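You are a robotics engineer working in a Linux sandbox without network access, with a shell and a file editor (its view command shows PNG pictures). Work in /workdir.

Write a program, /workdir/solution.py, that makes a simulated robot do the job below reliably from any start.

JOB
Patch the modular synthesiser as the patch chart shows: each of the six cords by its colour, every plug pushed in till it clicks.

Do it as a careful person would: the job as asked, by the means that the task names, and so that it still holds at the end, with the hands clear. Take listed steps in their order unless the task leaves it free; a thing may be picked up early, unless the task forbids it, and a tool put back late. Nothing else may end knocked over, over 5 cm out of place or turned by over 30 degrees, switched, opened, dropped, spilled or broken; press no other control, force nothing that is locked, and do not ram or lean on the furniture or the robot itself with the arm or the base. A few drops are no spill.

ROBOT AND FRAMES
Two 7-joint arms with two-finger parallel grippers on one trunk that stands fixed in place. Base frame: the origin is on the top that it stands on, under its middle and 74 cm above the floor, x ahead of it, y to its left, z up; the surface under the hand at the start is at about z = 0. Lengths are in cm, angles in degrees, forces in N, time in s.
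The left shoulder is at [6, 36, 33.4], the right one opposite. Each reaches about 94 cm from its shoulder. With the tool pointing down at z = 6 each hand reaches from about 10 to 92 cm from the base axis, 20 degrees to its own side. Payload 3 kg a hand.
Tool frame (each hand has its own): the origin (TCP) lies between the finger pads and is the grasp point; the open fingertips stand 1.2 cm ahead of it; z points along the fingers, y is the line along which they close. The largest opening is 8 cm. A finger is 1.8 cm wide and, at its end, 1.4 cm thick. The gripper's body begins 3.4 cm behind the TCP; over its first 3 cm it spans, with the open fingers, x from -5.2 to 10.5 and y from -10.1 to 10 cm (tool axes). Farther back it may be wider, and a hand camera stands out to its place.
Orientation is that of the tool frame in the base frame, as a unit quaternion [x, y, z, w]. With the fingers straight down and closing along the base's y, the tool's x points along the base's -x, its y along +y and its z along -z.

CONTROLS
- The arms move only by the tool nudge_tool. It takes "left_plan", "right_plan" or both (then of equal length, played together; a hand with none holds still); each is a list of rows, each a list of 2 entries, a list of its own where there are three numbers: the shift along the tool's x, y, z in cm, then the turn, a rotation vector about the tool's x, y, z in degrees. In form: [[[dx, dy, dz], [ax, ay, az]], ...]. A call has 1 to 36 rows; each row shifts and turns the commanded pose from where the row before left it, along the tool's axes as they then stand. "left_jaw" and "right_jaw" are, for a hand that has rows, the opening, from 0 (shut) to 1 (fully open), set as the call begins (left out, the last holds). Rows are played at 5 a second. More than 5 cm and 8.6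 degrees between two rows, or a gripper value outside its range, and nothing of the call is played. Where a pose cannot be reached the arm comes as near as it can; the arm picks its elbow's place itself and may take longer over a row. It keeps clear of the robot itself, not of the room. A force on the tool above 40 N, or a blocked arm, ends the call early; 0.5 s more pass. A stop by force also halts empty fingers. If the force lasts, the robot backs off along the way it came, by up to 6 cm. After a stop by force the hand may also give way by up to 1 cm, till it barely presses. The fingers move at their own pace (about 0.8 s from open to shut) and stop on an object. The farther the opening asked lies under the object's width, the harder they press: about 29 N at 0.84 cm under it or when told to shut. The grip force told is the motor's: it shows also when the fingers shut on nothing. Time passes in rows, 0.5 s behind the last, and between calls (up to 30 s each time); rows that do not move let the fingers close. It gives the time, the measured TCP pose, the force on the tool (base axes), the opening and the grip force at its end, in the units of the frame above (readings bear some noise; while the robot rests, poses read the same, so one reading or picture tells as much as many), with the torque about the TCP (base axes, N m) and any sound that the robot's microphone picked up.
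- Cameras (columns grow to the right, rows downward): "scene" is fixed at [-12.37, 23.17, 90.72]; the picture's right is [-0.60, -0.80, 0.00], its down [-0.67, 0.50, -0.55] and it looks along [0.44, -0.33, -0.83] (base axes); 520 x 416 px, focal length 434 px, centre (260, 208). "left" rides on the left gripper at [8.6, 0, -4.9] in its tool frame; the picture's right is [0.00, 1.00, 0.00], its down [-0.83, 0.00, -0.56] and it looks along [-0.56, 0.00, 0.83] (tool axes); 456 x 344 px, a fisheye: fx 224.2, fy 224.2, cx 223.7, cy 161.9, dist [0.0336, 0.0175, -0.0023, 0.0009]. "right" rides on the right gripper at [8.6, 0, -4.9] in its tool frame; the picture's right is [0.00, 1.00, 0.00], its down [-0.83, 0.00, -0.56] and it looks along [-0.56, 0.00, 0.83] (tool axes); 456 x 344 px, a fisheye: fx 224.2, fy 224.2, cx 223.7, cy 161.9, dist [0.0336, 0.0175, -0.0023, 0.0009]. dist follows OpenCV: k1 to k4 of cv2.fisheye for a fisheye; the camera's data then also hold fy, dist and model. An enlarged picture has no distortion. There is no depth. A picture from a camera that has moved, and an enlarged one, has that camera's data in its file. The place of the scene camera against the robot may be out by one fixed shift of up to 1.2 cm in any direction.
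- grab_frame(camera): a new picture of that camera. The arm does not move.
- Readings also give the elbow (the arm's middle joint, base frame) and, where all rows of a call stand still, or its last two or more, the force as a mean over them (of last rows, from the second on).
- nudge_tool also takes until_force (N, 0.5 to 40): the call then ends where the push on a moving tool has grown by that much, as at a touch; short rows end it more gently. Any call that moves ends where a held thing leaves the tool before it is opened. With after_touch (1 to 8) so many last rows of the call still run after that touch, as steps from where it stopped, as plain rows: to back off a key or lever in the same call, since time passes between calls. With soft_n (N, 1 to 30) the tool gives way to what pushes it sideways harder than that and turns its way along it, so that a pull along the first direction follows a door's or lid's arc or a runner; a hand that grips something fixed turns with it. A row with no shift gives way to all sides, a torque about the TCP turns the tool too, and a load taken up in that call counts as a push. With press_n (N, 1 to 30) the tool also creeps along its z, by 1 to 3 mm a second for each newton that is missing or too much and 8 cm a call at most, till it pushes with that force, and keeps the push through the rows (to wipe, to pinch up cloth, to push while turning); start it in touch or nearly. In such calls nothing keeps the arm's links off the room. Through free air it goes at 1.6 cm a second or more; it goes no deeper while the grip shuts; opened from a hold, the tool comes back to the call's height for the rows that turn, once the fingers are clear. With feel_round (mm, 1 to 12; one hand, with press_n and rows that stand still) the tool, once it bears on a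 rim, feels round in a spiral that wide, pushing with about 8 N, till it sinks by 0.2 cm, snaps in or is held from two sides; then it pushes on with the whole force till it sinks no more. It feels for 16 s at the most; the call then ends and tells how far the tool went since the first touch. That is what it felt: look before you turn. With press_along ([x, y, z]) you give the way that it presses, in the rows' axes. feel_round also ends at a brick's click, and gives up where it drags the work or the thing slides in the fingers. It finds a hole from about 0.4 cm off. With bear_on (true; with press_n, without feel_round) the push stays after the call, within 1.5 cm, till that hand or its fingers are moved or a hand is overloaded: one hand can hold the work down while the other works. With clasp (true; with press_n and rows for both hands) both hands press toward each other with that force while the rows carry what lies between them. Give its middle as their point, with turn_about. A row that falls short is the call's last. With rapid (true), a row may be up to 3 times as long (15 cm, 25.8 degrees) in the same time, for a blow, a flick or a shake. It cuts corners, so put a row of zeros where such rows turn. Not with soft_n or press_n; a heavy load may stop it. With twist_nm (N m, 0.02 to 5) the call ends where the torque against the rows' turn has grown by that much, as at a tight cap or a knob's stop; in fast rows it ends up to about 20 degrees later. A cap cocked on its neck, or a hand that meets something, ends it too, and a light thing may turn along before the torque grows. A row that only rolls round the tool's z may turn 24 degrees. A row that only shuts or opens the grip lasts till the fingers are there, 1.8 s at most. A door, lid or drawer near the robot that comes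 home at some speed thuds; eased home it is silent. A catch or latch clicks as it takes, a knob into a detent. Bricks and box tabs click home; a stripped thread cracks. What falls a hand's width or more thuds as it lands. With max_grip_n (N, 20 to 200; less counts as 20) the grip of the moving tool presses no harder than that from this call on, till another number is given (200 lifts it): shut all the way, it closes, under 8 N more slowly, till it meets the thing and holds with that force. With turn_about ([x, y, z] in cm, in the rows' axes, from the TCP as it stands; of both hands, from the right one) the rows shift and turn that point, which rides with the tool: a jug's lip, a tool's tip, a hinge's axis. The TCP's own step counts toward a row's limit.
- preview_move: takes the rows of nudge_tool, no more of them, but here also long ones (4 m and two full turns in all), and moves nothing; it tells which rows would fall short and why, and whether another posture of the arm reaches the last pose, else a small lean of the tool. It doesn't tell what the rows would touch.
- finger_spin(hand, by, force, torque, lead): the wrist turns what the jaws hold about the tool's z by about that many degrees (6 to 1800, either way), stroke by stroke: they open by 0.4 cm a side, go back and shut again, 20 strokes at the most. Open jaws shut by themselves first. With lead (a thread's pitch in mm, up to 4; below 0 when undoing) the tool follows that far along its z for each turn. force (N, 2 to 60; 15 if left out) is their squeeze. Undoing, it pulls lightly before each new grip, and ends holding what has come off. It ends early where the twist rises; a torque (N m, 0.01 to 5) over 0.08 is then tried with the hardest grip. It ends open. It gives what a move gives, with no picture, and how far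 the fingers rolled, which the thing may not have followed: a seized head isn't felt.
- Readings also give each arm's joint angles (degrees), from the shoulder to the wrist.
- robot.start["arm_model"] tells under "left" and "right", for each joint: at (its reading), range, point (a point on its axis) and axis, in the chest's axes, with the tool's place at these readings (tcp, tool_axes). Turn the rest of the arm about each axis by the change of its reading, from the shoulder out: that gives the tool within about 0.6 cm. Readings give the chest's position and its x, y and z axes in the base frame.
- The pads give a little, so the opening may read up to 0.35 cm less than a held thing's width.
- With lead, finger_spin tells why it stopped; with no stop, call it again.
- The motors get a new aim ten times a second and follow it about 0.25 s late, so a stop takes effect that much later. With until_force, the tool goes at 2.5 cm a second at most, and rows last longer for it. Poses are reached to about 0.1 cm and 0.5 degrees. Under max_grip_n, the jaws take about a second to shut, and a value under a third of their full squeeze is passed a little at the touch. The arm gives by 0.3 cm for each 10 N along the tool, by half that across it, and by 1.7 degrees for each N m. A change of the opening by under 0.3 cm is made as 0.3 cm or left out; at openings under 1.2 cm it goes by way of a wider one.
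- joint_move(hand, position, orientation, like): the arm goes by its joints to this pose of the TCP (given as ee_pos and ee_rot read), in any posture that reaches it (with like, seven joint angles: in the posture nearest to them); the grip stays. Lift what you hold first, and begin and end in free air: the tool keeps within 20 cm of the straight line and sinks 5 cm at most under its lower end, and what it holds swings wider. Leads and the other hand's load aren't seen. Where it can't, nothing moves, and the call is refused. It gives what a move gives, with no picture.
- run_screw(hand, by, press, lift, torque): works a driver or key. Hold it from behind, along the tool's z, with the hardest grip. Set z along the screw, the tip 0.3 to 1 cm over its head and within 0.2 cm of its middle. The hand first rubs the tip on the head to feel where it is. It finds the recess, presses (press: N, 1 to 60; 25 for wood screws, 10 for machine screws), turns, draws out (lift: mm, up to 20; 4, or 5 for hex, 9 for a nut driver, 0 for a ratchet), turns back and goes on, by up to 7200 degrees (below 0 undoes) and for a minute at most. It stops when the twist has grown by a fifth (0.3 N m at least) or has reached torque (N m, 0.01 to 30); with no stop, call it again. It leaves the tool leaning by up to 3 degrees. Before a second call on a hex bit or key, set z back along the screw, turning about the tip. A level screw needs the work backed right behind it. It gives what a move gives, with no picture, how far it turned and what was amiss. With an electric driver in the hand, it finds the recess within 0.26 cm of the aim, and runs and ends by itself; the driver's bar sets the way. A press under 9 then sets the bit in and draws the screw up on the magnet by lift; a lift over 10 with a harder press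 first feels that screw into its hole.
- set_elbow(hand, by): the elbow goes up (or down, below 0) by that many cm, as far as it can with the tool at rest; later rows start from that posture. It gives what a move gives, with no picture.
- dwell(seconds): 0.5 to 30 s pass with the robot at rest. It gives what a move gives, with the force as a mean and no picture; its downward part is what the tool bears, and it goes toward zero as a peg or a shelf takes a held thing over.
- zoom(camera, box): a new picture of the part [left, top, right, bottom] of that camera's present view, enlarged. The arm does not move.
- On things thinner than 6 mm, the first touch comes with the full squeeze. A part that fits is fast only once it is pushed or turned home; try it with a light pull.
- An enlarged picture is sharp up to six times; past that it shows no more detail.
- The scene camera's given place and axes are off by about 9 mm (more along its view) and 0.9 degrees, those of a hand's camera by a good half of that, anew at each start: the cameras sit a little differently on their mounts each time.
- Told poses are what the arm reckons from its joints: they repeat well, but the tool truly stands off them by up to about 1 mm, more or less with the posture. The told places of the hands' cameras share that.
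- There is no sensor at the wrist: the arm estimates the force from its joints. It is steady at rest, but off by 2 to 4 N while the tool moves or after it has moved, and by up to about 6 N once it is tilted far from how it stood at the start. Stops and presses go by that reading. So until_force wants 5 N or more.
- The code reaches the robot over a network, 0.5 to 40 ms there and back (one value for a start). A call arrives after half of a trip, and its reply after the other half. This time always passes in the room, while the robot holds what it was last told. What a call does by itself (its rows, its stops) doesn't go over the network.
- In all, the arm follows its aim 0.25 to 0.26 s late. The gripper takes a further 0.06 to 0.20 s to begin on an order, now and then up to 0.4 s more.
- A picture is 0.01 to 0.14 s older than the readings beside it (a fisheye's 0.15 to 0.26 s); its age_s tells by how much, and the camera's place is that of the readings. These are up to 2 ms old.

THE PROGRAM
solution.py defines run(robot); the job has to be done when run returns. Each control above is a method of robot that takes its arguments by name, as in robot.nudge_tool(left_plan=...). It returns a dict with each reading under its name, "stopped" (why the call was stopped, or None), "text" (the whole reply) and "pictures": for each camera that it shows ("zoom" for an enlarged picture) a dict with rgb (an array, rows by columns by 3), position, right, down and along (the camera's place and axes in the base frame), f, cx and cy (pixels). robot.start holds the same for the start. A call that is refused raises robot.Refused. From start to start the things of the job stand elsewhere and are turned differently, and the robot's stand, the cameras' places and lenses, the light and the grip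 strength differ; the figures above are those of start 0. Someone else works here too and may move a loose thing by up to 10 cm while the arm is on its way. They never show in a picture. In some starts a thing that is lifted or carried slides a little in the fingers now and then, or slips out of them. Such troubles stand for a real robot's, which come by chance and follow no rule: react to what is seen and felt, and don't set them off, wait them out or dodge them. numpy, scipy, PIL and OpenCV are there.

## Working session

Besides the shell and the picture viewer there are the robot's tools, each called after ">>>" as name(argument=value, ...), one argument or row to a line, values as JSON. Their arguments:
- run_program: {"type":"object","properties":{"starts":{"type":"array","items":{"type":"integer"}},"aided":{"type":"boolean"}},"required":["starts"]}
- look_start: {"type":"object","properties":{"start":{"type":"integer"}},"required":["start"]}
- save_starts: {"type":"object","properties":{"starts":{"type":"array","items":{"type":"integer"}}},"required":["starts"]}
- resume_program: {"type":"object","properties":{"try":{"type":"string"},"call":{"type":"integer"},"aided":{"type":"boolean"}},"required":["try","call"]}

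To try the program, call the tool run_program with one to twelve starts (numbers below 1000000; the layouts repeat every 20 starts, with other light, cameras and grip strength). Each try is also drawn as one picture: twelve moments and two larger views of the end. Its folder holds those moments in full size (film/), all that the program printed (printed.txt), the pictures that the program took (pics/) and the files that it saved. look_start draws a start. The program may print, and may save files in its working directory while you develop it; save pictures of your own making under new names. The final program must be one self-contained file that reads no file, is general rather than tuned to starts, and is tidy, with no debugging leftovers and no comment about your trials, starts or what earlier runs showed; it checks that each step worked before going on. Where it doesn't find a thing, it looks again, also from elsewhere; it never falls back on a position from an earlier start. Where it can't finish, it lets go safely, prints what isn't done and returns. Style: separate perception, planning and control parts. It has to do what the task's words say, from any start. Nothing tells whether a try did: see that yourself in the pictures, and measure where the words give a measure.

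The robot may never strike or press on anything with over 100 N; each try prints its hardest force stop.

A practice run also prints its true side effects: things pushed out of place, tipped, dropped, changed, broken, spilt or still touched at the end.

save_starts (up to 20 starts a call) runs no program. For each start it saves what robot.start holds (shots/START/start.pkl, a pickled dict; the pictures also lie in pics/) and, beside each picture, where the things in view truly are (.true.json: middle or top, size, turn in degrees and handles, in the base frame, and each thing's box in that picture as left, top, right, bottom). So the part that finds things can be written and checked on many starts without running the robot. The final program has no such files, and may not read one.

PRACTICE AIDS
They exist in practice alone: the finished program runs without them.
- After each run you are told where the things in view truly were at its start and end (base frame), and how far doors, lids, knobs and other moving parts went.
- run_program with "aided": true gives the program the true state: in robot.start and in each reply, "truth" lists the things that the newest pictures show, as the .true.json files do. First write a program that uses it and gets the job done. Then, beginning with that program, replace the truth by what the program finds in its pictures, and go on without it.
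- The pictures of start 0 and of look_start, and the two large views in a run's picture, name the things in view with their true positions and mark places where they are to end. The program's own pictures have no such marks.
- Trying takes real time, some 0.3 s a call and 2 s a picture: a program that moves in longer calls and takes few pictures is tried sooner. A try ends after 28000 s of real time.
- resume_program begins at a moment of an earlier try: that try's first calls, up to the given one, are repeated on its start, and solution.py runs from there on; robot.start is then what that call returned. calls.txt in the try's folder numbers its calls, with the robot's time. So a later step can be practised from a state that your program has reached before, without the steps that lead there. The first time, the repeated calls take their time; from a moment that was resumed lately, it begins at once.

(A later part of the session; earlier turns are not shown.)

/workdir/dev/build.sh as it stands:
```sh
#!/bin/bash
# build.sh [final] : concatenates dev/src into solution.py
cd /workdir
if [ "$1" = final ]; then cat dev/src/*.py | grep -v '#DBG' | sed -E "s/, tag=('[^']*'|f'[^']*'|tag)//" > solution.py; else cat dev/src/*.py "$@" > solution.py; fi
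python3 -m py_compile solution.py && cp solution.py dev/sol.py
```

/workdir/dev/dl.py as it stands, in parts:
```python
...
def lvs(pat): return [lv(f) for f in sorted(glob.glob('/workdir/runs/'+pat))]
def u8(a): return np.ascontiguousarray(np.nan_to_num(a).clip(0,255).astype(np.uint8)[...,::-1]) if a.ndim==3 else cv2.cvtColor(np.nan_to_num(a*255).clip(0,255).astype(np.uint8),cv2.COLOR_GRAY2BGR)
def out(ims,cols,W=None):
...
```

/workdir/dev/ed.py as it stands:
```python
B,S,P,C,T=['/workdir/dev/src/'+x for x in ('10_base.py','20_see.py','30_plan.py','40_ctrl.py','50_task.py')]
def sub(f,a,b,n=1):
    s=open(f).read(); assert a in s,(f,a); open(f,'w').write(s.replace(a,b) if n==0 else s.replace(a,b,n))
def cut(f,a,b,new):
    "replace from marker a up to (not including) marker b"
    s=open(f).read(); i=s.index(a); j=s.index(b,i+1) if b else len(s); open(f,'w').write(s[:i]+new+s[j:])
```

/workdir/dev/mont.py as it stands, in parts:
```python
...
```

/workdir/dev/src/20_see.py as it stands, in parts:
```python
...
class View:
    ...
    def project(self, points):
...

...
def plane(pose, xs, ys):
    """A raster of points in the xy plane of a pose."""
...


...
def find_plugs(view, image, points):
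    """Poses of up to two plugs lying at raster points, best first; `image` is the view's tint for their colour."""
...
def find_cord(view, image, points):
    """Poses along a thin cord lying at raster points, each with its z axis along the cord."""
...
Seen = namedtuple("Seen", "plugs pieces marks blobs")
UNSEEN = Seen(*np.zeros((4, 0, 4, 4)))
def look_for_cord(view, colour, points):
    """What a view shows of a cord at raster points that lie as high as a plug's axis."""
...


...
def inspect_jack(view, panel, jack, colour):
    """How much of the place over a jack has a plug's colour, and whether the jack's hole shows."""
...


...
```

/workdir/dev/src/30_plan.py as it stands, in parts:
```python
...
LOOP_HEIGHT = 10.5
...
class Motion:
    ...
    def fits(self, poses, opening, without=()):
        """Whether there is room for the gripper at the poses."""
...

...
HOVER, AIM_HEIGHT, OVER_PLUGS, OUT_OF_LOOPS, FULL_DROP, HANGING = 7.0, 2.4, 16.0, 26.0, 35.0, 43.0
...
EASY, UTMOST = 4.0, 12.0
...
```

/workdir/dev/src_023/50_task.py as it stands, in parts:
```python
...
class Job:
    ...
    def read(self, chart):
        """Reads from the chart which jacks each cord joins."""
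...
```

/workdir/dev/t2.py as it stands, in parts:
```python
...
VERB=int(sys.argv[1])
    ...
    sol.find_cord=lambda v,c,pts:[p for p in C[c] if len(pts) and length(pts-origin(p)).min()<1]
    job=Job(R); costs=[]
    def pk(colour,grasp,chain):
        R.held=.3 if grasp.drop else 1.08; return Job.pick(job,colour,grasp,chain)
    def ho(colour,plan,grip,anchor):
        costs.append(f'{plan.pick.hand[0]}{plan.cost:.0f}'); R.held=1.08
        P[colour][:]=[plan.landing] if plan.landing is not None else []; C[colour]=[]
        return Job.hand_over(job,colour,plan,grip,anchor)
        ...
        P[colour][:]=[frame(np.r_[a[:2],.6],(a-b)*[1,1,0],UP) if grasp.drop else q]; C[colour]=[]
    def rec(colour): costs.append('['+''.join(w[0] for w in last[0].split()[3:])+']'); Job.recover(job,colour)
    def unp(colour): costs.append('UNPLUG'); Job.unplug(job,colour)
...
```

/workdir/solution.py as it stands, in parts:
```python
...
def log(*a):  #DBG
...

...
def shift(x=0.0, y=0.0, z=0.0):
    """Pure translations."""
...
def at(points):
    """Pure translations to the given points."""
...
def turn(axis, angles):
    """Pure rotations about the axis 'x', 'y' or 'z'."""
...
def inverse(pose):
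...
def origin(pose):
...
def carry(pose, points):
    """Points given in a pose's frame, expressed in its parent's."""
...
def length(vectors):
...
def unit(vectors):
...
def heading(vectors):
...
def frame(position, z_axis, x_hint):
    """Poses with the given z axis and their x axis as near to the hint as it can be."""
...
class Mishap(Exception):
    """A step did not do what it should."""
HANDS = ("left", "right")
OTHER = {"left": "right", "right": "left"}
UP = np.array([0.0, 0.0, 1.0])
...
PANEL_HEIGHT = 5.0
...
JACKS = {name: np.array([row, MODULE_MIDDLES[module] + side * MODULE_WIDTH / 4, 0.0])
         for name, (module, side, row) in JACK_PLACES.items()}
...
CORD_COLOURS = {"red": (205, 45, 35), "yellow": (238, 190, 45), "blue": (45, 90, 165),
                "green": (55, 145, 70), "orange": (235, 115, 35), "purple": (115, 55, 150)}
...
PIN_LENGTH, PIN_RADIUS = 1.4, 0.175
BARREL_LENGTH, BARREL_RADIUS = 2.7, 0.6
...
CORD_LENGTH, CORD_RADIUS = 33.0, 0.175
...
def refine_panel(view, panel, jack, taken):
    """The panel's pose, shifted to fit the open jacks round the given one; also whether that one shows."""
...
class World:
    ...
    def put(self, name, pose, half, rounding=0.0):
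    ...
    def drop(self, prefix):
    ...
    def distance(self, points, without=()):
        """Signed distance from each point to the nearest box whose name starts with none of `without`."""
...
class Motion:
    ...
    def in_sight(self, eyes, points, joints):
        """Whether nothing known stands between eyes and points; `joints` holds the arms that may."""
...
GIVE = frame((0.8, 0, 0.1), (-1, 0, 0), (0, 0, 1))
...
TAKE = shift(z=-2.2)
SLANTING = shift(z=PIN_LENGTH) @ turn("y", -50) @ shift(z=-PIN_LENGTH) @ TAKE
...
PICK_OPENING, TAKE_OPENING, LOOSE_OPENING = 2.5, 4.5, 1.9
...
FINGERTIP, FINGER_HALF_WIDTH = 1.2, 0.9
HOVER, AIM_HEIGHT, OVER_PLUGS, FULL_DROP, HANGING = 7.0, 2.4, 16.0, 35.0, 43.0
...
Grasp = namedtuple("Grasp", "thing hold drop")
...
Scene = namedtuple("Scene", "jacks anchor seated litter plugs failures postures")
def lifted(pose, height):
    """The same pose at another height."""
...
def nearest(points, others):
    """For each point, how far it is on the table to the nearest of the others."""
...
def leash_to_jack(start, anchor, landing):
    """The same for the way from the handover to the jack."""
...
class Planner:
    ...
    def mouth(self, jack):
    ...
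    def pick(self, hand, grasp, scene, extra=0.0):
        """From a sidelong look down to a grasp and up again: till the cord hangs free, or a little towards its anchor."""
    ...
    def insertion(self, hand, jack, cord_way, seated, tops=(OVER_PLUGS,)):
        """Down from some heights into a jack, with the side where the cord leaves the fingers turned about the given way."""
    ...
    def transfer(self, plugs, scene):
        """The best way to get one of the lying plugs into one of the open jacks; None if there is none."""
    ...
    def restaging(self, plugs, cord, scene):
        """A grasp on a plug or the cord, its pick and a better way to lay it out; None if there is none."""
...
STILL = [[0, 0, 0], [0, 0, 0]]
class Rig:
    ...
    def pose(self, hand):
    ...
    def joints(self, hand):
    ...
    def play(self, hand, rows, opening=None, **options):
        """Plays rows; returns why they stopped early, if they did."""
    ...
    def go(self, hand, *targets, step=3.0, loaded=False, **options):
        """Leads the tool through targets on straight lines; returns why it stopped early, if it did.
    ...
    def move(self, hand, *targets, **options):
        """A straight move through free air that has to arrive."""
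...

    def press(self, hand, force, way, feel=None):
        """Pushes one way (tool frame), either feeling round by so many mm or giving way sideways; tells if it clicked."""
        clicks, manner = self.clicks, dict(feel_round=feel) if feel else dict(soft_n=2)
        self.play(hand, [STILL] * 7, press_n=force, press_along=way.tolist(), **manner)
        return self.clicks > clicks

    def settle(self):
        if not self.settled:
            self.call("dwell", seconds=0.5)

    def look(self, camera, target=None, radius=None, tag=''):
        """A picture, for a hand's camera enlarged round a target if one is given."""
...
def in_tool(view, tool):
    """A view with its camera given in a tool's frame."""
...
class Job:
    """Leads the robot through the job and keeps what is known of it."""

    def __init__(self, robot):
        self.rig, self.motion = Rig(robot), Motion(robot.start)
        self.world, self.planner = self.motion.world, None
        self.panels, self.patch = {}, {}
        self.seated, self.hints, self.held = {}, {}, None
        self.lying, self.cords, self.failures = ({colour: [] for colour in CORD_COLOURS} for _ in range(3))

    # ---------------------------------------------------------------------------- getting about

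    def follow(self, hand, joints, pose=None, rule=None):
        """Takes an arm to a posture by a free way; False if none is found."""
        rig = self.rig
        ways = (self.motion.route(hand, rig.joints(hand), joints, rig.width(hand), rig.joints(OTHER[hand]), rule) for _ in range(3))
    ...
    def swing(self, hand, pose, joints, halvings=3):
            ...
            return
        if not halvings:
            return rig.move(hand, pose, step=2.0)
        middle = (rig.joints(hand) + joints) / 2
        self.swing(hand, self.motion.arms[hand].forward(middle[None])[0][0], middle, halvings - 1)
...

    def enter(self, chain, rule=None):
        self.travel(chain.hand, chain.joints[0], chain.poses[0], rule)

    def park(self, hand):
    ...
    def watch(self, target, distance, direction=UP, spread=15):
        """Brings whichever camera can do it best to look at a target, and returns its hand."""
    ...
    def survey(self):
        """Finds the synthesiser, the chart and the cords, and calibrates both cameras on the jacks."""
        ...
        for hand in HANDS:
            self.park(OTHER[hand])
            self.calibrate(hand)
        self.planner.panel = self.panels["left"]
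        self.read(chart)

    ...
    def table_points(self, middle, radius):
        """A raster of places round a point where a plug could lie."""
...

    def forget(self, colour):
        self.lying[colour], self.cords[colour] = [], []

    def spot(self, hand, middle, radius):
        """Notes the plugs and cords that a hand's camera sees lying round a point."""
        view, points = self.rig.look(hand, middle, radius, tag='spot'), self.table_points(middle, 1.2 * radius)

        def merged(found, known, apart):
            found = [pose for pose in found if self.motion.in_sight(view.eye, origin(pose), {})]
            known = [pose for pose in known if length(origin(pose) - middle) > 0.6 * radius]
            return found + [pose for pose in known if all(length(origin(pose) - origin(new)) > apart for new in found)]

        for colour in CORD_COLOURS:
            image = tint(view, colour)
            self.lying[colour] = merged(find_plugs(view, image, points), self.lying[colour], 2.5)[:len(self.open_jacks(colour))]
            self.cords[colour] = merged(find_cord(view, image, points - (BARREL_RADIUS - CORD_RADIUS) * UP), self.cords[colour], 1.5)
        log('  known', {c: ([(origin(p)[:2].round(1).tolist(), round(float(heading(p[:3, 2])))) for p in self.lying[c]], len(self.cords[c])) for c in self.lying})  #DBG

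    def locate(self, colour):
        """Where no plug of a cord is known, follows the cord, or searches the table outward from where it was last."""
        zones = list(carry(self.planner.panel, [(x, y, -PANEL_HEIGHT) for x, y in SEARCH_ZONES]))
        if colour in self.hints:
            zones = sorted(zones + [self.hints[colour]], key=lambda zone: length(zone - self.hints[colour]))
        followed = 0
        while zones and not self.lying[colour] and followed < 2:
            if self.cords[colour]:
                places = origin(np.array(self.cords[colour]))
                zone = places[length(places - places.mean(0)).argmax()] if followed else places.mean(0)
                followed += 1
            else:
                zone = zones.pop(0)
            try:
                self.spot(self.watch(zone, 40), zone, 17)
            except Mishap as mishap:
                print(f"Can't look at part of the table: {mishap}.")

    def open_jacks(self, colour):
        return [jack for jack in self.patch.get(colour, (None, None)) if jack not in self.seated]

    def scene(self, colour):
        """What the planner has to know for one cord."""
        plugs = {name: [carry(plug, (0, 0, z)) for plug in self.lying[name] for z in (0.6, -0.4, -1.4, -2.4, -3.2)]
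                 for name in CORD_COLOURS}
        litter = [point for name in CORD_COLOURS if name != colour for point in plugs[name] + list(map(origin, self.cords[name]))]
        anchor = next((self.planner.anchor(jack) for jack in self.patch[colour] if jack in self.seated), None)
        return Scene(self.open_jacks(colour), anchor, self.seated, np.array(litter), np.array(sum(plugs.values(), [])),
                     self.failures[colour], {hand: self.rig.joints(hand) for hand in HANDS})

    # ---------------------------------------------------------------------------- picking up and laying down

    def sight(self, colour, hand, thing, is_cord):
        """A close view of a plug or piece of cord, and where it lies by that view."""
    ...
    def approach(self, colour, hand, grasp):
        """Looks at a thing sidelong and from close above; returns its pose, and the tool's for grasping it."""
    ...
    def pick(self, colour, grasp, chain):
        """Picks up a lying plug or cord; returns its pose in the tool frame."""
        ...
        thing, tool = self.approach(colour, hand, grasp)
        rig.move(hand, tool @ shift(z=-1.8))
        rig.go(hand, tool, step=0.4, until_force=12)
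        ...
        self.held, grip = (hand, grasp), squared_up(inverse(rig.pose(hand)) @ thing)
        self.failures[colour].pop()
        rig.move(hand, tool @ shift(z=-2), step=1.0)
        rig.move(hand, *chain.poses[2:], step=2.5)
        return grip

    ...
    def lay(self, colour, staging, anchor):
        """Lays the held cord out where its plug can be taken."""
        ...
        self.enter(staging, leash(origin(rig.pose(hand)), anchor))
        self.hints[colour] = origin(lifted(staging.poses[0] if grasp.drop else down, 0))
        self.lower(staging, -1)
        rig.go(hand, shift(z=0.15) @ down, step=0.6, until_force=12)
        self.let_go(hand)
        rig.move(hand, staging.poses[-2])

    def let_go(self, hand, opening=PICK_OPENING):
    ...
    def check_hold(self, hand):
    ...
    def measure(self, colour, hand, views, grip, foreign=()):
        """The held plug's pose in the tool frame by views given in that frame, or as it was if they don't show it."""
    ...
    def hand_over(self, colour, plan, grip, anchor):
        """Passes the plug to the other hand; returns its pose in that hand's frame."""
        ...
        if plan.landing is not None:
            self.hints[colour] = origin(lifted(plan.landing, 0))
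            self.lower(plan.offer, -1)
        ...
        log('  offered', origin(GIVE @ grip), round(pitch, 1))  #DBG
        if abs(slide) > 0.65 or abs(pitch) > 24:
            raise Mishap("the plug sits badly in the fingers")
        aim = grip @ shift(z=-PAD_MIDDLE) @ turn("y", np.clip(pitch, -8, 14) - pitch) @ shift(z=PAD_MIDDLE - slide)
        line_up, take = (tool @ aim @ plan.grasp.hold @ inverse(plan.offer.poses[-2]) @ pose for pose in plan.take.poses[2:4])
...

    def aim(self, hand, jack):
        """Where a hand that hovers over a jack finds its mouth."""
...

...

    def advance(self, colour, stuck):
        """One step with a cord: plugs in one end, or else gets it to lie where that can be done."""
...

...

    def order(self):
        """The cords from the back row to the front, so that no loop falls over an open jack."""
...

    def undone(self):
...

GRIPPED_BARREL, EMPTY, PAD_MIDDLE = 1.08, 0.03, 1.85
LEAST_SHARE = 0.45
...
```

View /workdir/tmp/a.png

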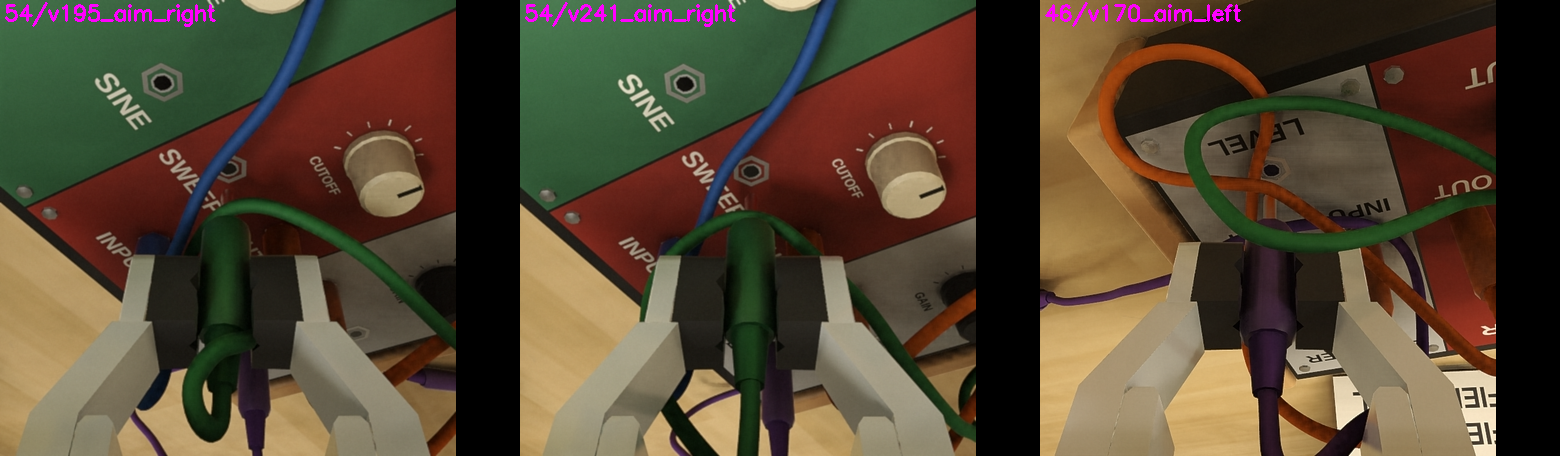

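```bash
cd /workdir/dev; cat > /tmp/e2.py <<'E'
import sys; sys.path.insert(0,'/workdir/dev')
from ed import *
sub(T,'''        self.lying, self.cords, self.failures = ({colour: [] for colour in CORD_COLOURS} for _ in range(3))
''','''        self.seen, self.failures = dict.fromkeys(CORD_COLOURS, UNSEEN), {colour: [] for colour in CORD_COLOURS}
''')
sub(T,'''        if not halvings:
            return rig.move''','''        if not halvings:
            self.motion.shunned[hand].append(joints)
            return rig.move''')
sub(T,'''    def enter(self, chain, rule=None):''','''    def lift(self, hand, *targets):
        """Leads a hand gently up through targets; where a cord catches it, slips out sideways and goes on from there."""
        rig = self.rig
        if not rig.go(hand, *targets, step=1.0, until_force=TUG):
            return
        for x, y in ((0, 0), (-7, 0), (0, 8), (0, -16), (7, 8)):
            here = rig.pose(hand)
            log('   TUG', hand, origin(here), rig.force(hand), x, y)  #DBG
            aside = lifted(here @ shift(x, y), here[2, 3] - 2)
            if (x or y) and aside[2, 3] > LOOP_HEIGHT and self.motion.fits(aside, PICK_OPENING):
                rig.go(hand, shift(z=-2) @ here, aside, step=1.0, until_force=TUG)
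            if not rig.go(hand, lifted(rig.pose(hand), targets[-1][2, 3]), targets[-1], step=1.0, until_force=TUG):
                return
        raise Mishap(f"a cord holds the {hand} hand back")

    def rise(self, hand, height=OUT_OF_LOOPS):
        if self.rig.pose(hand)[2, 3] < height - 1:
            self.lift(hand, lifted(self.rig.pose(hand), height))

    def enter(self, chain, rule=None):''')
cut(T,'    def forget(','    def open_jacks(','''    def spot(self, hand, middle, radius):
        """Notes the plugs and cords that a hand's camera sees lying round a point."""
        view, points = self.rig.look(hand, middle, radius, tag='spot'), self.table_points(middle, 1.2 * radius)

        def merged(found, known, apart):
            found = found[self.motion.in_sight(view.eye, origin(found), {})]
            kept = (length(origin(known) - middle) > 0.7 * radius) & (nearest(origin(known), origin(found)) > apart)
            return np.concatenate([found, known[kept]])

        for colour, known in self.seen.items():
            self.seen[colour] = Seen(*map(merged, look_for_cord(view, colour, points), known, (2.5, 1.5, 1.5, 1.5)))
        log('  known', {c: ([(origin(p)[:2].round(1).tolist(), round(float(heading(p[:3, 2])))) for p in s.plugs], len(s.pieces), len(s.marks), len(s.blobs)) for c, s in self.seen.items()})  #DBG

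    def forget(self, colour, place):
        """Drops what was seen of a cord, but for a place at which to look for it."""
        self.seen[colour], self.hints[colour] = UNSEEN, place * [1, 1, 0]

    def locate(self, colour):
        """Looks for a cord's plugs where it was last; failing that, along the cord or all over the table."""
        seen, zones = self.seen[colour], list(carry(self.planner.panel, [(x, y, -PANEL_HEIGHT) for x, y in SEARCH_ZONES]))
        places = [origin(poses).mean(0) for poses in (seen.plugs[:len(self.open_jacks(colour))], seen.pieces) if len(poses)]
        self.forget(colour, np.mean(places, 0) if places else self.hints.get(colour, zones[0]))
        zones = sorted(zones + [self.hints[colour]], key=lambda zone: length(zone - self.hints[colour]))
        followed = 0
        while zones and not len(self.seen[colour].plugs) and followed < 2:
            places = origin(self.seen[colour].pieces)
            if len(places):
                zone = places[length(places - places.mean(0)).argmax()] if followed else places.mean(0)
                followed += 1
            else:
                zone = zones.pop(0)
            try:
                self.spot(self.watch(zone, 40), zone, 17)
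            except Mishap as mishap:
                self.report("Looking for the cord", mishap)

''')
cut(T,'    def scene(','    # -------','''    def scene(self, colour):
        """What the planner has to know for one cord."""
        def gathered(part, colours):
            return origin(np.concatenate([getattr(self.seen[name], part) for name in colours] + [UNSEEN.marks]))

        jacks, seen, others = self.open_jacks(colour), self.seen[colour], set(CORD_COLOURS) - {colour}
        anchor = next((self.planner.anchor(jack) for jack in self.patch[colour] if jack in self.seated), None)
        return Scene(seen._replace(plugs=seen.plugs[:len(jacks)]), jacks, anchor, self.seated, gathered("marks", others),
                     gathered("marks", others & set(self.seated.values())), gathered("blobs", CORD_COLOURS),
                     self.failures[colour], {hand: self.rig.joints(hand) for hand in HANDS})

''')
cut(T,'''        self.park(OTHER[hand])
        self.enter(chain)
        self.forget(colour)''','        rig.move(hand, tool @ shift(z=-1.8))','''        self.forget(colour, origin(grasp.thing))
        self.failures[colour].append(origin(grasp.thing @ grasp.hold))
        self.park(OTHER[hand])
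        self.enter(chain)
        rig.move(hand, chain.poses[1])
        thing, tool = self.approach(colour, hand, grasp)
''')
sub(T,'''        self.failures[colour].pop()
        rig.move(hand, tool @ shift(z=-2), step=1.0)
        rig.move(hand, *chain.poses[2:], step=2.5)
''','''        self.lift(hand, tool @ shift(z=-2), *chain.poses[3:])
        self.failures[colour].pop()
''')
sub(T,'''        self.hints[colour] = origin(lifted(staging.poses[0] if grasp.drop else down, 0))
''','''        self.forget(colour, origin(staging.poses[0] if grasp.drop else down))
''')
sub(T,'''        rig.move(hand, staging.poses[-2])
''','''        self.rise(hand)
''')
sub(T,'self.hints[colour] = origin(lifted(plan.landing, 0))','self.forget(colour, origin(plan.landing))')
sub(T,'abs(slide) > 0.65 or abs(pitch) > 24','abs(slide) > 0.65 or not -34 < pitch < 24')
sub(T,'np.clip(pitch, -8, 14)','np.clip(pitch, -10, 14)')
cut(T,'    def aim(','    def advance(','''    def aim(self, hand, jack, facing):
        """For a hand that hovers over a jack: the pose of a plug at home in it, with its x axis facing the given way."""
        panel = self.panels[hand]
        view = self.rig.look(hand, carry(panel, JACKS[jack]) + 1.5 * UP, 5.5, tag='aim')
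        panel, shows = refine_panel(view, panel, jack, self.seated)
        log('  aim', jack, shows)  #DBG
        self.last_view = view  #DBG
        return frame(carry(panel, JACKS[jack]), -UP, facing)

    def insert(self, colour, hand, jack, grip, facing):
        """Puts the held plug into the jack and pushes it home; where it doesn't click, clears the way and tries again."""
        rig = self.rig
        seat = frame(carry(self.panels[hand], JACKS[jack]), -UP, facing) @ inverse(grip)
        rig.move(hand, shift(z=6) @ seat, step=2.5)
        rig.move(hand, shift(z=AIM_HEIGHT) @ seat, step=1.2, until_force=15)
        self.check_hold(hand)
        rig.note = dict(colour=colour, holder=hand, grip=grip, jack=jack, seated=dict(self.seated))  #DBG
        plug = self.aim(hand, jack, facing)
        self.measure(colour, hand, [in_tool(self.last_view, rig.pose(hand))], grip)  #DBG
        for reach in (0, 1.0, 1.6):
            if reach:
                self.sweep(hand, plug @ TAKE, reach)
            home = self.push_home(hand, plug, grip)
            log('  RESULT', colour, jack, hand, home, rig.state['time_s'])  #DBG
            if home:
                self.seat(jack, colour)
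                self.rise(hand)
                return self.park(hand)
            self.draw_out(hand, shift(z=2 * CORD_RADIUS) @ plug @ TAKE)
            self.check_hold(hand)
            grip = inverse(TAKE)
        raise Mishap("the plug does not click")

    def seat(self, jack, colour):
        self.seated[jack] = colour
        self.world.put(f"plug {jack}", at(self.planner.mouth(jack) + 1.9 * UP), (0, 0, 1.6), BARREL_RADIUS)

    def unseat(self, jack):
        del self.seated[jack]
        self.world.drop(f"plug {jack}")

    def push_home(self, hand, plug, grip):
        """Brings the held plug into its jack, pushes and lets go; tells whether it clicked."""
        rig, seat, clicks = self.rig, plug @ inverse(grip), self.rig.clicks
        self.find_hole(hand, seat, grip[:3, 2])
        if rig.clicks == clicks:
            self.push(hand, seat, grip[:3, 2], (14, 19, 24))
        if rig.clicks == clicks:
            self.depth(hand, seat)
        self.let_go(hand, LOOSE_OPENING)
        if rig.clicks == clicks:
            self.push_by_shoulder(hand, plug)
        return rig.clicks > clicks

    def depth(self, hand, seat):
        """How far the pin is in its jack, as long as the plug stands upright in it."""
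        offset = origin(self.rig.pose(hand)) - origin(seat)
        log('  peck', offset[2].round(2), offset[:2], self.rig.force(hand))  #DBG
        if length(offset[:2]) > 0.55 and offset[2] < PIN_LENGTH - 0.3:
            raise Mishap("the plug keels over")
        return PIN_LENGTH - offset[2]

    def find_hole(self, hand, seat, way):
        """Lowers the pin gently into the jack; where it meets the rim, feels round for the hole."""
        rig = self.rig
        for x, feel in ((0, 3), (0.3, 5), (-0.3, 5)):
            rig.go(hand, shift(z=PIN_LENGTH + 0.6) @ seat @ shift(x), step=0.5)
            rig.go(hand, shift(z=PIN_LENGTH - 0.8) @ seat @ shift(x), step=0.15, until_force=9)
            if self.depth(hand, seat) < 0.35:
                rig.press(hand, 11, way, feel)
            if self.depth(hand, seat) > 0.35:
                return
            self.check_hold(hand)
        raise Mishap("the pin does not find the hole")

    def push(self, hand, seat, way, forces):
        """Pushes harder and harder, at last feeling round, till the plug clicks or the fingers slide on past it."""
        rig, clicks = self.rig, self.rig.clicks
        for force, feel in [(force, None) for force in forces] + [(forces[-1], 2)]:
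            rig.press(hand, force, way, feel)
            if rig.clicks > clicks or rig.pose(hand)[2, 3] < seat[2, 3] - 0.25:
                break
        log('  push', rig.clicks > clicks, rig.force(hand), origin(rig.pose(hand)) - origin(seat))  #DBG
        rig.press(hand, 4, way)

    def push_by_shoulder(self, hand, plug):
        """Pushes a plug by its sleeve, where the fingertips can't slide past the barrel; False if no plug stands there."""
        rig, seat = self.rig, plug @ shift(z=-BARREL_LENGTH - FINGERTIP)
        rig.move(hand, shift(z=0.8) @ seat, step=1.0, until_force=15)
        width = rig.grip(hand, 0)
        if GRIPPED_SLEEVE[0] < width < GRIPPED_SLEEVE[1]:
            self.push(hand, seat, UP, (14, 20, 25, 29))
        rig.grip(hand, LOOSE_OPENING)
        return width > GRIPPED_SLEEVE[0]

    def draw_out(self, hand, tool):
        """Takes a plug that stands in a jack by its barrel and pulls it out, if the fingers find one."""
        rig = self.rig
        rig.move(hand, tool, step=0.7, until_force=15)
        if rig.grip(hand, 0) > GRIPPED_SLEEVE[1]:
            rig.go(hand, shift(z=AIM_HEIGHT) @ tool, step=0.4)
            self.check_hold(hand)
            self.held = (hand, Grasp(None, SLANTING, None))

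    def sweep(self, hand, seat, reach):
        """Strokes outward from a jack with the held plug's pin, to push away a cord that lies under the barrel."""
        low = shift(z=PIN_LENGTH + 0.1) @ seat
        for angle in np.arange(0, 360, 60):
            self.rig.go(hand, low, at(carry(turn("z", angle), (reach, 0, 0))) @ low, step=0.4, until_force=8)
        self.rig.go(hand, shift(z=0.5) @ low, step=0.4)

    def reach_plug(self, jack, cord_way):
        """Brings an open hand over a plug that should be in its jack; returns the hand and the plug's pose."""
        chain = min((self.planner.insertion(hand, jack, cord_way, self.seated) for hand in HANDS), key=lambda chain: chain.cost)
        if np.isinf(chain.cost):
            raise Mishap(f"no hand can reach {jack}")
        self.park(OTHER[chain.hand])
        self.enter(chain)
        self.rig.move(chain.hand, shift(z=4.5) @ chain.poses[-1], opening=PICK_OPENING)
        return chain.hand, self.aim(chain.hand, jack, chain.poses[-1][:3, 0])

    def unplug(self, colour):
        """Pulls out the one plug of a cord whose other end is out of reach, and lays it down."""
        jack = next(jack for jack in self.patch[colour] if jack in self.seated)
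        log('UNPLUG', colour, jack)  #DBG
        self.failures[colour].append(self.hints[colour])
        self.forget(colour, self.hints[colour])
        hand, plug = self.reach_plug(jack, unit((self.hints[colour] - self.planner.mouth(jack)) * [1, 1, 0]))
        self.draw_out(hand, plug @ TAKE)
        self.unseat(jack)
        self.recover(colour)

    # ---------------------------------------------------------------------------- when a step fails

    def report(self, what, mishap):
        log('MISHAP', what, mishap, self.rig.state['time_s'])  #DBG
        if 1: return  #DBG
        print(f"{what}: {mishap}.")

    def back_off(self, hand):
        """Opens a hand that carries nothing, and draws it back from whatever it is close to."""
        rig = self.rig
        rig.grip(hand, max(rig.width(hand), PICK_OPENING))
        place = origin(rig.pose(hand))
        if self.world.distance(place) < 6 or length(place - origin(rig.pose(OTHER[hand]))) < 9:
            rig.go(hand, rig.pose(hand) @ shift(z=-7), step=1.5, until_force=15)
        if place[2] < OVER_PLUGS + 1 and rig.pose(hand)[2, 2] < -0.5:
            self.rise(hand)

    def put_down(self, colour):
        """Lifts what a hand holds clear and lays it out on the table."""
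        rig, (hand, grasp), scene = self.rig, self.held, self.scene(colour)
        if not grasp.drop and abs(rig.width(hand) - GRIPPED_BARREL) > 0.16:
            grasp = Grasp(None, shift(x=2) @ GIVE, None)
        self.park(OTHER[hand])
        self.rise(hand, HANGING if scene.anchor is None else OVER_PLUGS + 4)
        staging = self.planner.staging(hand, grasp, rig.joints(hand), scene, EASY)
        if np.isinf(staging.cost):
            raise Mishap("there is no place to lay the cord")
        self.lay(colour, staging, scene.anchor)

    def abandon(self, colour):
        """Lets go of a cord where the hand is, as low as it gets."""
        rig, hand = self.rig, self.held[0]
        if rig.width(hand) > EMPTY:
            rig.go(hand, lifted(rig.pose(hand), 3), step=1.0, until_force=TUG)
        self.forget(colour, origin(rig.pose(hand)))
        self.let_go(hand)

    def recover(self, colour):
        """Leaves both hands empty and clear, with the cord on the table if a hand still has it."""
        for attempt in range(4):
            try:
                if self.held and (attempt > 1 or self.rig.width(self.held[0]) <= EMPTY):
                    self.abandon(colour)
                for hand in HANDS:
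                    if not self.held or self.held[0] != hand:
                        self.back_off(hand)
                return self.held and self.put_down(colour)
            except self.troubles as mishap:
                self.report("Getting clear", mishap)

    # ---------------------------------------------------------------------------- the job

''')
sub(T,'''        self.world, self.planner = self.motion.world, None
''','''        self.world, self.planner, self.troubles = self.motion.world, None, (Mishap, robot.Refused)
''')
cut(T,'    def advance(','    def order(','''    def advance(self, colour, idle):
        """One step with a cord: plugs in one end, or else gets it to lie where that can be done.

        The more steps have been idle, the more awkward a step may be before an easier way round is sought.
        """
        rig = self.rig
        self.locate(colour)
        scene = self.scene(colour)
        for limit in (EASY + 1.5 * idle, UTMOST, UTMOST) if scene.anchor is None or idle < 5 else ():
            plan = self.planner.transfer(scene, min(limit, UTMOST))
            if plan is not None:
                log('PLAN', colour, round(plan.cost, 1), plan.pick.hand, plan.jack, rig.state['time_s'], '' if plan.landing is None else (origin(plan.landing), heading(plan.landing[:3, 2]).round()))  #DBG
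                grip = self.hand_over(colour, plan, self.pick(colour, plan.grasp, plan.pick), scene.anchor)
                taker = plan.take.hand
                self.enter(plan.insertion, leash_to_jack(origin(rig.pose(taker)), scene.anchor, plan.landing))
                return self.insert(colour, taker, plan.jack, grip, plan.insertion.poses[-1][:3, 0])
            plan = self.planner.restaging(scene, min(limit + 2, UTMOST))
            if plan is not None:
                log('RESTAGE', colour, rig.state['time_s'])  #DBG
                self.pick(colour, *plan[:2])
                return self.lay(colour, plan[2], scene.anchor)
        if scene.anchor is None:
            raise Mishap("no hand can take it")
        self.unplug(colour)

    def connect(self, colour, steps):
        """Works on a cord till both its plugs are in, for so many steps at most."""
        idle = 0
        for _ in range(steps):
            left = self.open_jacks(colour)
            if not left:
                return
            try:
                self.advance(colour, idle)
            except self.troubles as mishap:
                self.report(f"The {colour} cord", mishap)
                self.recover(colour)
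            idle = idle + 1 if self.open_jacks(colour) == left else 0

    def doubtful(self):
        """The jacks in which the cameras don't plainly see the plug that should be there."""
        panel, covers, holes = self.planner.panel, dict.fromkeys(self.seated, 0.0), set()
        for y, side in ((10, 0.3), (10, -0.4), (-10, 0.4), (-10, -0.3)):
            target = carry(panel, (-3, y, 1.5))
            hand = self.watch(target, 30, panel[:3, :3] @ (-0.7, side, 1), 20)
            self.rig.note = dict(seated=dict(self.seated), panel=self.panels[hand])  #DBG
            view = self.rig.look(hand, target, 12, tag='check')
            for jack, colour in self.seated.items():
                cover, hole = inspect_jack(view, self.panels[hand], jack, colour)
                covers[jack] = max(covers[jack], cover)
                holes |= {jack} if hole else set()
        log('CHECK', {j: round(float(c), 2) for j, c in covers.items()}, holes)  #DBG
        return [jack for jack, cover in covers.items() if cover < 0.35 or jack in holes]

    def inspect(self):
        """Looks over the patch; feels for each doubtful plug, presses it home if it is there and notes it if not."""
        try:
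            for jack in self.doubtful():
                hand, plug = self.reach_plug(jack, self.planner.panel[:3, 0])
                if not self.push_by_shoulder(hand, plug):
                    self.forget(self.seated[jack], self.planner.mouth(jack))
                    self.unseat(jack)
                self.rise(hand)
        except self.troubles as mishap:
            self.report("Checking the patch", mishap)
            self.recover(None)

    def withdraw(self):
        for hand in HANDS:
            try:
                self.park(hand)
            except self.troubles as mishap:
                self.report("Parking", mishap)

''')
cut(T,'GRIPPED_BARREL, EMPTY',None,'''GRIPPED_BARREL, GRIPPED_SLEEVE, EMPTY, PAD_MIDDLE = 1.08, (0.42, 0.85), 0.03, 1.85
TUG, LEAST_SHARE = 11.0, 0.45
SEARCH_ZONES = ((-16, 30), (6, 32), (-16, -30), (6, -32), (-20, 0), (-5, 48), (-5, -48), (14, 0))


def run(robot):
    job = Job(robot)
    t0 = time.time()  #DBG
    try:
        job.survey()
    except job.troubles as mishap:
        job.report("Surveying the table", mishap)
    for steps in (9, 12, 12) if job.patch else ():
        for colour in job.order():
            job.connect(colour, steps)
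            log('real', time.time() - t0)  #DBG
        job.inspect()
        if not job.undone():
            break
    job.withdraw()
    print("Not patched: " + ", ".join(job.undone()) if job.undone() else "All six cords are patched.")
''')
cut(C,'    def press(','    def settle','''    def press(self, hand, force, way, feel=None):
        """Pushes one way (tool frame), either feeling round by so many mm or giving way sideways."""
        manner = dict(feel_round=feel) if feel else dict(soft_n=2)
        self.play(hand, [STILL] * 7, press_n=force, press_along=way.tolist(), **manner)

''')
E
python3 /tmp/e2.py; ./build.sh; grep -n "self.lying\|self.cords\|\.lying" src/*.py; python3 -m pyflakes ../solution.py 2>/dev/null | head
```

```text
(no output)
```

```bash
cd /workdir/dev; python3 - <<'E'
s=open('t2.py').read()
s=s.replace("    job=Job(R); costs=[]\n","""    def lfc(v,c,pts):
        A=lambda l:np.reshape(l,(-1,4,4)); pl=sol.find_plugs(v,c,pts); pc=sol.find_cord(v,c,pts)
        bl=[p@shift(y=y,z=-z) for p in pl for z in np.arange(.3,2.5,.3) for y in (-.3,.3)]
        return Seen(A(pl),A(pc),A(bl+[p@shift(z=z) for p in pc for z in (-.5,0,.5)]),A(bl))
    sol.look_for_cord=lfc; sol.inspect_jack=lambda *a:(1,False)
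    job=Job(R); costs=[]
    job.report=lambda w,m:(last.__setitem__(0,f'{w}: {m}'),VERB and print('MISHAP',w,m))
""")
s=s.replace("costs.append(f'{plan.pick.hand[0]}{plan.cost:.0f}')","costs.append(f'{plan.pick.hand[0]}{plan.pick.cost:.0f}/{plan.insertion.cost:.0f}/{plan.cost:.0f}')")
s=s.replace("def rec(colour): costs.append('['+''.join(w[0] for w in last[0].split()[3:])+']'); Job","def rec(colour): costs.append('['+''.join(w[0] for w in last[0].split()[3:])+']'); last[0]=''; Job")
s=s.replace("""        job.inspect()
""","""        job.inspect(); job.withdraw()
""")
open('t2.py','w').write(s)
E
cd ../tmp/m; (time python3 ../../dev/t2.py 0 2 3 4 2>&1 | tail -20) & (python3 ../../dev/t2.py 0 5 6 10 2>&1 | tail -20); wait
```

```text
2 13.0 (lb5) l4/0/9 l3/0/5 | (lb2) l1/0/4 l2/0/4 | (lc6) (lb3) l1/0/6 l2/0/3 | (rb6) l5/1/10 l2/0/4 | (lc2) l1/0/3 l2/0/4 | r2/0/5 l1/0/4 | [] sim 1264 cpu 36
3 -19.0 (rc1) r0/0/5 r1/0/3 | (rb3) r0/0/3 r2/0/4 | l4/0/7 r1/0/2 | r1/0/4 r3/0/5 | r1/0/3 r2/0/4 | r2/0/4 r1/0/3 | [] sim 1056 cpu 27
4 -17.0 (rc3) r2/0/8 r2/0/4 | (rb2) r2/0/8 r2/0/4 | r2/0/5 r3/0/4 | r2/0/3 r1/0/3 | r2/0/4 r2/1/5 | (rb1) r1/2/8 r2/0/4 | [] sim 1122 cpu 31
5 -18.0 (rc1) r1/0/6 r2/0/4 | (rb2) r1/0/5 r2/0/4 | r1/0/2 r1/0/3 | r2/0/3 r1/0/3 | (lb1) r1/0/3 r2/1/5 | r2/2/8 r1/0/4 | [] sim 1101 cpu 30
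6 -5.0 (lc9) l3/2/12 r5/0/6 | (lb7) r4/0/13 (lb1) r2/0/4 | r2/0/4 r1/2/5 | (rb7) (rb4) l3/0/6 r1/0/3 | (rb2) r0/0/2 r1/0/3 | r2/0/5 r2/0/4 | [] sim 1239 cpu 36
10 -16.0 (rc2) r0/0/5 r1/0/3 | (rb1) r0/0/5 r1/0/3 | (lc7) r5/0/10 r3/0/5 | r2/0/3 r1/0/3 | (rc3) r0/0/3 r2/0/4 | r2/0/5 r1/0/3 | [] sim 1148 cpu 31
real	1m36.519s
user	1m35.272s
sys	0m0.395s
```

```bash
cd /workdir/dev; cat > t18.py <<'E'
from dl import *
import time
sol.log=lambda *a:0
ims=[]
for pat in sys.argv[1:]:
  for v in lvs(pat):
    v.cast=v.rec['cast']; m=v.rec['target']; span=np.arange(-20,20,.2); pts=plane(shift(m[0],m[1],.6),span,span).reshape(-1,3)
    o=u8(v.rgb*.6); t=time.time(); n=[]
    for c,rgb in CORD_COLOURS.items():
        s=look_for_cord(v,c,pts); n.append((len(s.plugs),len(s.pieces),len(s.marks),len(s.blobs)))
        for x,y in v.project(origin(s.marks)): cv2.circle(o,(int(x),int(y)),1,tuple(min(255,int(k*1.5)) for k in rgb[::-1]),-1)
        for x,y in v.project(origin(s.blobs)): cv2.circle(o,(int(x),int(y)),1,(255,255,255),-1)
    print(v.name,n,round(time.time()-t,1)); ims.append(o)
out(ims,4)
E
python3 t18.py '023_start42/v00[3-6]*spot*.pkl' '023_start44/v00[3-6]*spot*.pkl' '023_start51/v00[3-6]*spot*.pkl'
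```

```text
start42/v003_spot_left [(2, 31, 395, 75), (2, 8, 233, 55), (0, 0, 0, 0), (0, 0, 0, 0), (0, 0, 2, 0), (0, 0, 0, 0)] 0.5
start42/v004_spot_left [(0, 27, 231, 2), (2, 19, 313, 44), (2, 21, 972, 521), (0, 0, 0, 0), (0, 0, 0, 0), (0, 0, 0, 0)] 0.6
start42/v005_spot_right [(0, 0, 0, 0), (0, 0, 0, 0), (0, 0, 0, 0), (2, 34, 407, 85), (2, 32, 425, 103), (0, 0, 0, 0)] 0.4
start42/v006_spot_right [(1, 6, 62, 48), (0, 0, 0, 0), (0, 0, 0, 0), (0, 0, 0, 0), (2, 23, 376, 102), (2, 34, 404, 86)] 0.4
start44/v003_spot_left [(2, 29, 387, 88), (2, 19, 335, 95), (0, 0, 0, 0), (0, 0, 0, 0), (0, 0, 3, 0), (0, 0, 0, 0)] 0.4
start44/v004_spot_left [(0, 0, 0, 0), (2, 23, 365, 99), (2, 39, 366, 122), (0, 0, 0, 0), (0, 0, 0, 0), (0, 0, 0, 0)] 0.5
start44/v005_spot_right [(2, 0, 447, 308), (0, 0, 0, 0), (0, 0, 0, 0), (2, 28, 342, 74), (2, 32, 478, 102), (1, 3, 104, 35)] 0.6
start44/v006_spot_right [(1, 0, 162, 81), (0, 0, 0, 0), (0, 0, 0, 0), (1, 5, 118, 38), (2, 15, 337, 96), (2, 29, 365, 67)] 0.5
start51/v003_spot_left [(2, 24, 356, 77), (2, 24, 395, 94), (0, 10, 44, 0), (0, 0, 0, 0), (0, 0, 1, 0), (0, 0, 0, 0)] 0.5
start51/v004_spot_left [(2, 27, 322, 56), (2, 14, 328, 96), (2, 24, 470, 226), (2, 0, 129, 5), (0, 0, 58, 0), (0, 0, 86, 1)] 0.5
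start51/v005_spot_right [(2, 0, 313, 216), (0, 0, 0, 0), (0, 0, 0, 0), (2, 28, 382, 70), (2, 31, 460, 92), (0, 0, 0, 0)] 0.5
start51/v006_spot_right [(1, 0, 182, 86), (0, 0, 0, 0), (0, 0, 0, 0), (0, 11, 68, 0), (2, 6, 172, 73), (2, 34, 404, 92)] 0.5
```

View /workdir/tmp/a.png

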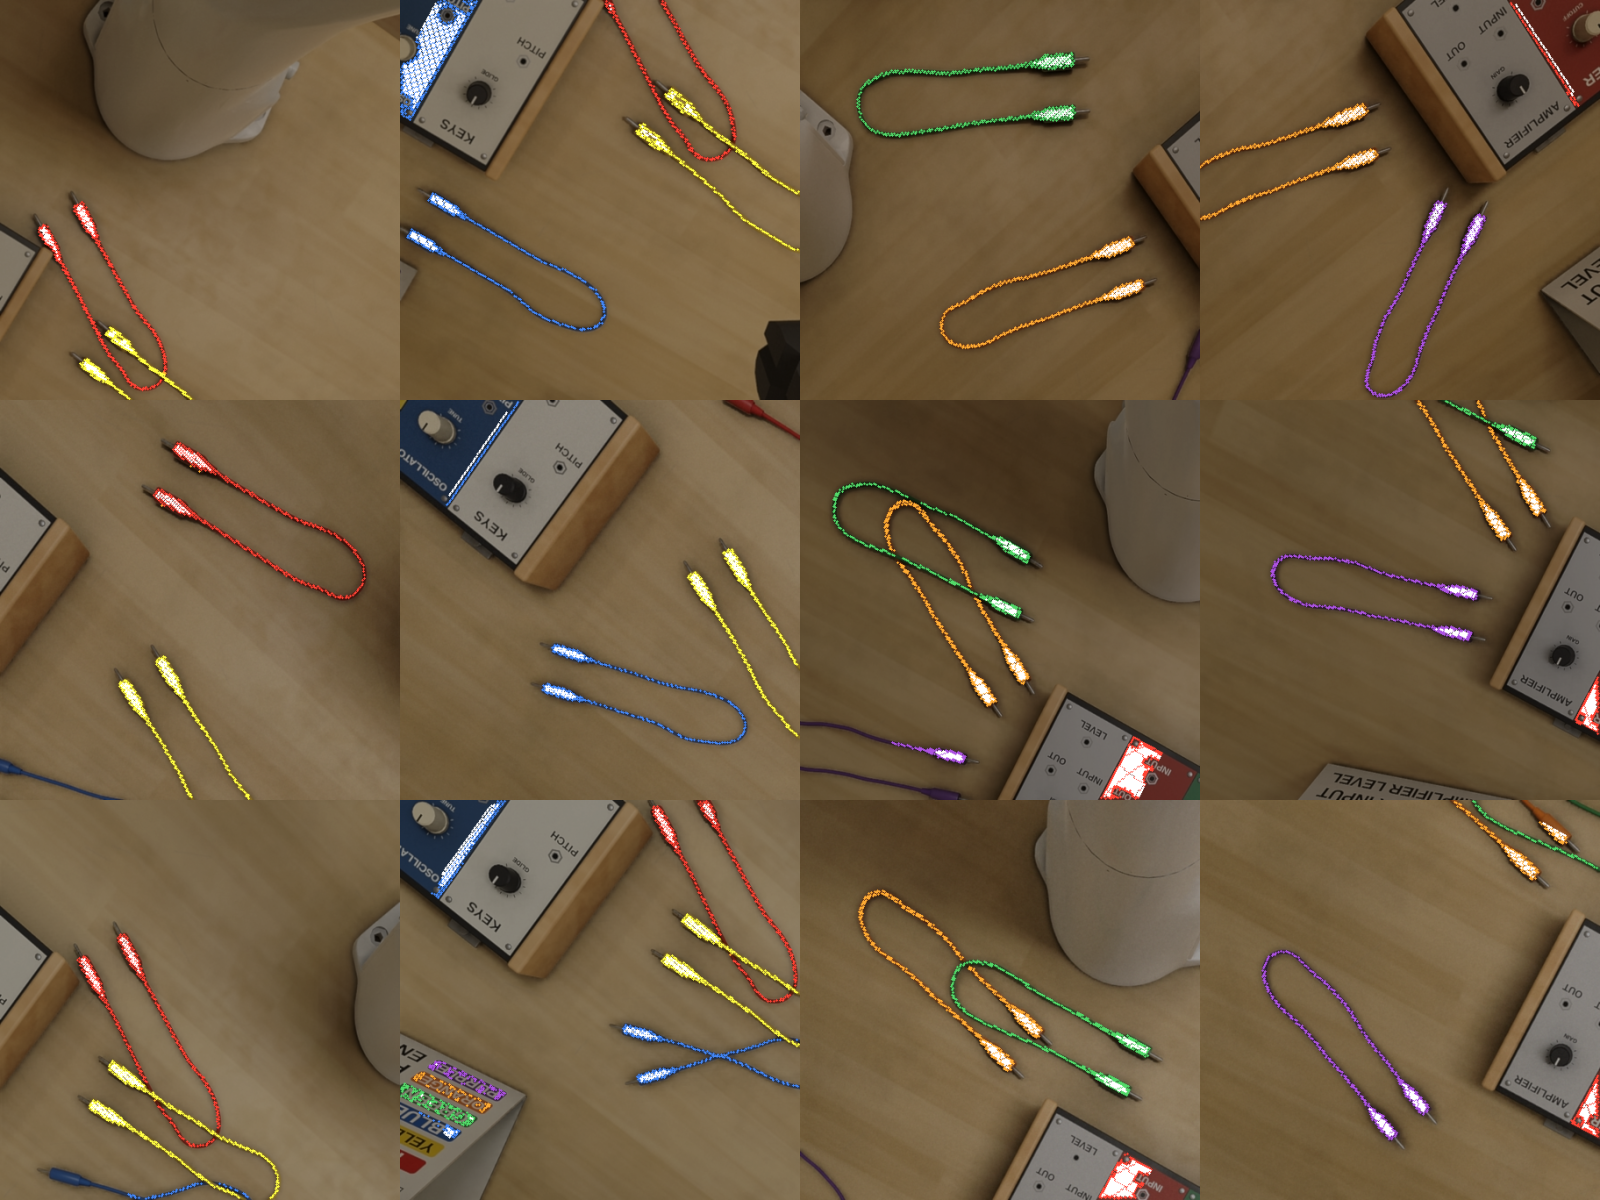

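```bash
cd /workdir; cd tmp/m; (python3 ../../dev/t2.py 0 0 1 7 8 9 11 12 2>&1 | tail -20) & (python3 ../../dev/t2.py 0 13 14 15 16 17 18 19 2>&1 | tail -20); wait
```

```text
13 -16.0 (rc3) r1/0/4 r1/0/3 | (rb2) r1/0/5 r2/0/4 | (lc4) l1/0/4 r3/0/4 | (rc4) r0/0/2 r2/0/4 | (rb1) r0/0/3 r2/0/4 | (rc1) r1/1/5 r1/0/3 | [] sim 1232 cpu 38
14 12.0 (rc8) l1/0/4 l2/0/4 | (rb4) (rb2) l1/0/4 l2/0/4 | (lc4) l2/0/9 l4/0/5 | (rb2) l1/0/7 (lb3) l5/0/8 | l2/0/4 l1/0/4 | r2/0/5 l1/0/3 | [] sim 1229 cpu 40
15 -13.0 (rc2) r0/0/7 r2/0/4 | (rc4) r0/0/7 (rb1) r2/0/4 | (rb2) r2/0/4 r1/0/3 | r2/0/4 r1/0/3 | (lb1) r1/0/3 r1/0/3 | r2/1/6 r1/0/3 | [] sim 1175 cpu 34
16 -17.0 (rc2) r1/0/6 r2/0/4 | (rb1) r1/0/3 r1/0/3 | (rc2) r1/0/2 r2/0/3 | (rc1) r1/0/2 r1/0/3 | r2/0/3 r2/0/4 | r2/1/5 r1/0/3 | [] sim 1136 cpu 33
17 -16.0 (rc5) r1/0/4 r1/0/4 | (rb2) r0/0/5 r1/0/3 | (lc5) r3/0/5 r1/0/3 | (rb2) r2/0/6 r2/0/4 | r1/0/3 r2/1/5 | r2/2/7 r2/0/4 | [] sim 1169 cpu 36
18 -5.0 (rc9) r3/0/6 r1/0/3 | (lb3) r1/0/3 r1/0/3 | (rc5) r2/2/7 r2/0/3 | (rb3) r2/2/6 r1/0/4 | r2/0/4 r1/0/3 | r2/0/6 l2/0/4 | [] sim 1147 cpu 36
19 -6.0 (rc8) r1/0/7 r2/0/4 | (lb4) r1/0/9 (rb1) r2/0/4 | r4/2/7 r1/0/3 | (rb3) l2/0/3 r1/0/4 | r2/0/3 r1/0/4 | r2/0/5 r2/0/4 | [] sim 1133 cpu 31
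0 -16.0 (rc3) r1/0/4 r1/0/3 | (rb2) r0/1/4 r1/1/4 | (rb3) r1/0/3 r1/0/3 | (rb2) r3/0/6 r1/0/3 | r2/0/4 r2/2/7 | r1/0/6 r3/3/8 | [] sim 1185 cpu 39
1 -16.0 (rc6) r0/0/9 (rb6) (rb4) r3/1/7 | (rb5) (rb3) r4/2/17 (rb4) (rb4) r7/3/13 | (rc6) [nhcti] r3/0/4 r1/0/3 | (rb1) r3/0/7 r1/0/4 | (rc4) r1/0/16 (rb13) (rb13) (rb13) (rb13) | r4/0/21 UNPLUG [] (lb3) (rb2) (rb1) r1/0/23 UNPLUG [] (lb5) | ['blue', 'purple'] sim 1697 cpu 79
7 -6.0 (lc7) l1/2/4 r1/0/3 | (lb5) r2/0/4 r1/0/3 | (rc5) r3/1/8 r3/0/5 | r3/1/4 r1/0/4 | (rb2) r1/0/3 r1/0/3 | r2/0/5 r1/0/3 | [] sim 1158 cpu 35
8 -16.0 (rc2) r1/0/3 r1/0/4 | (rb3) r0/0/3 r2/0/4 | (rc3) r2/0/5 r3/0/4 | (rc2) r2/0/4 r2/0/4 | (lb4) r2/0/3 r2/0/4 | r2/1/6 r1/0/3 | [] sim 1202 cpu 35
9 -16.0 (rc2) r1/0/2 r1/0/3 | (rc2) r1/0/3 r1/0/3 | (rb3) r1/0/3 r1/0/3 | r2/0/3 r1/0/3 | r2/0/3 r2/1/5 | r2/1/7 r2/0/4 | [] sim 1109 cpu 32
11 -12.0 (rc2) r0/0/2 r1/0/3 | (rc4) r2/0/3 r1/0/3 | (rc6) r2/0/7 r2/0/4 | r2/0/4 r1/0/3 | r1/0/2 r1/0/3 | r2/1/8 r1/0/4 | [] sim 1108 cpu 30
12 -20.0 (rc6) (rb2) r2/0/7 r1/0/3 | (rb2) r1/0/5 r2/0/5 | (lc3) r2/0/3 r1/0/3 | r2/0/3 r1/0/3 | r1/0/3 r2/1/7 | r2/2/6 r1/0/4 | [] sim 1158 cpu 31
```

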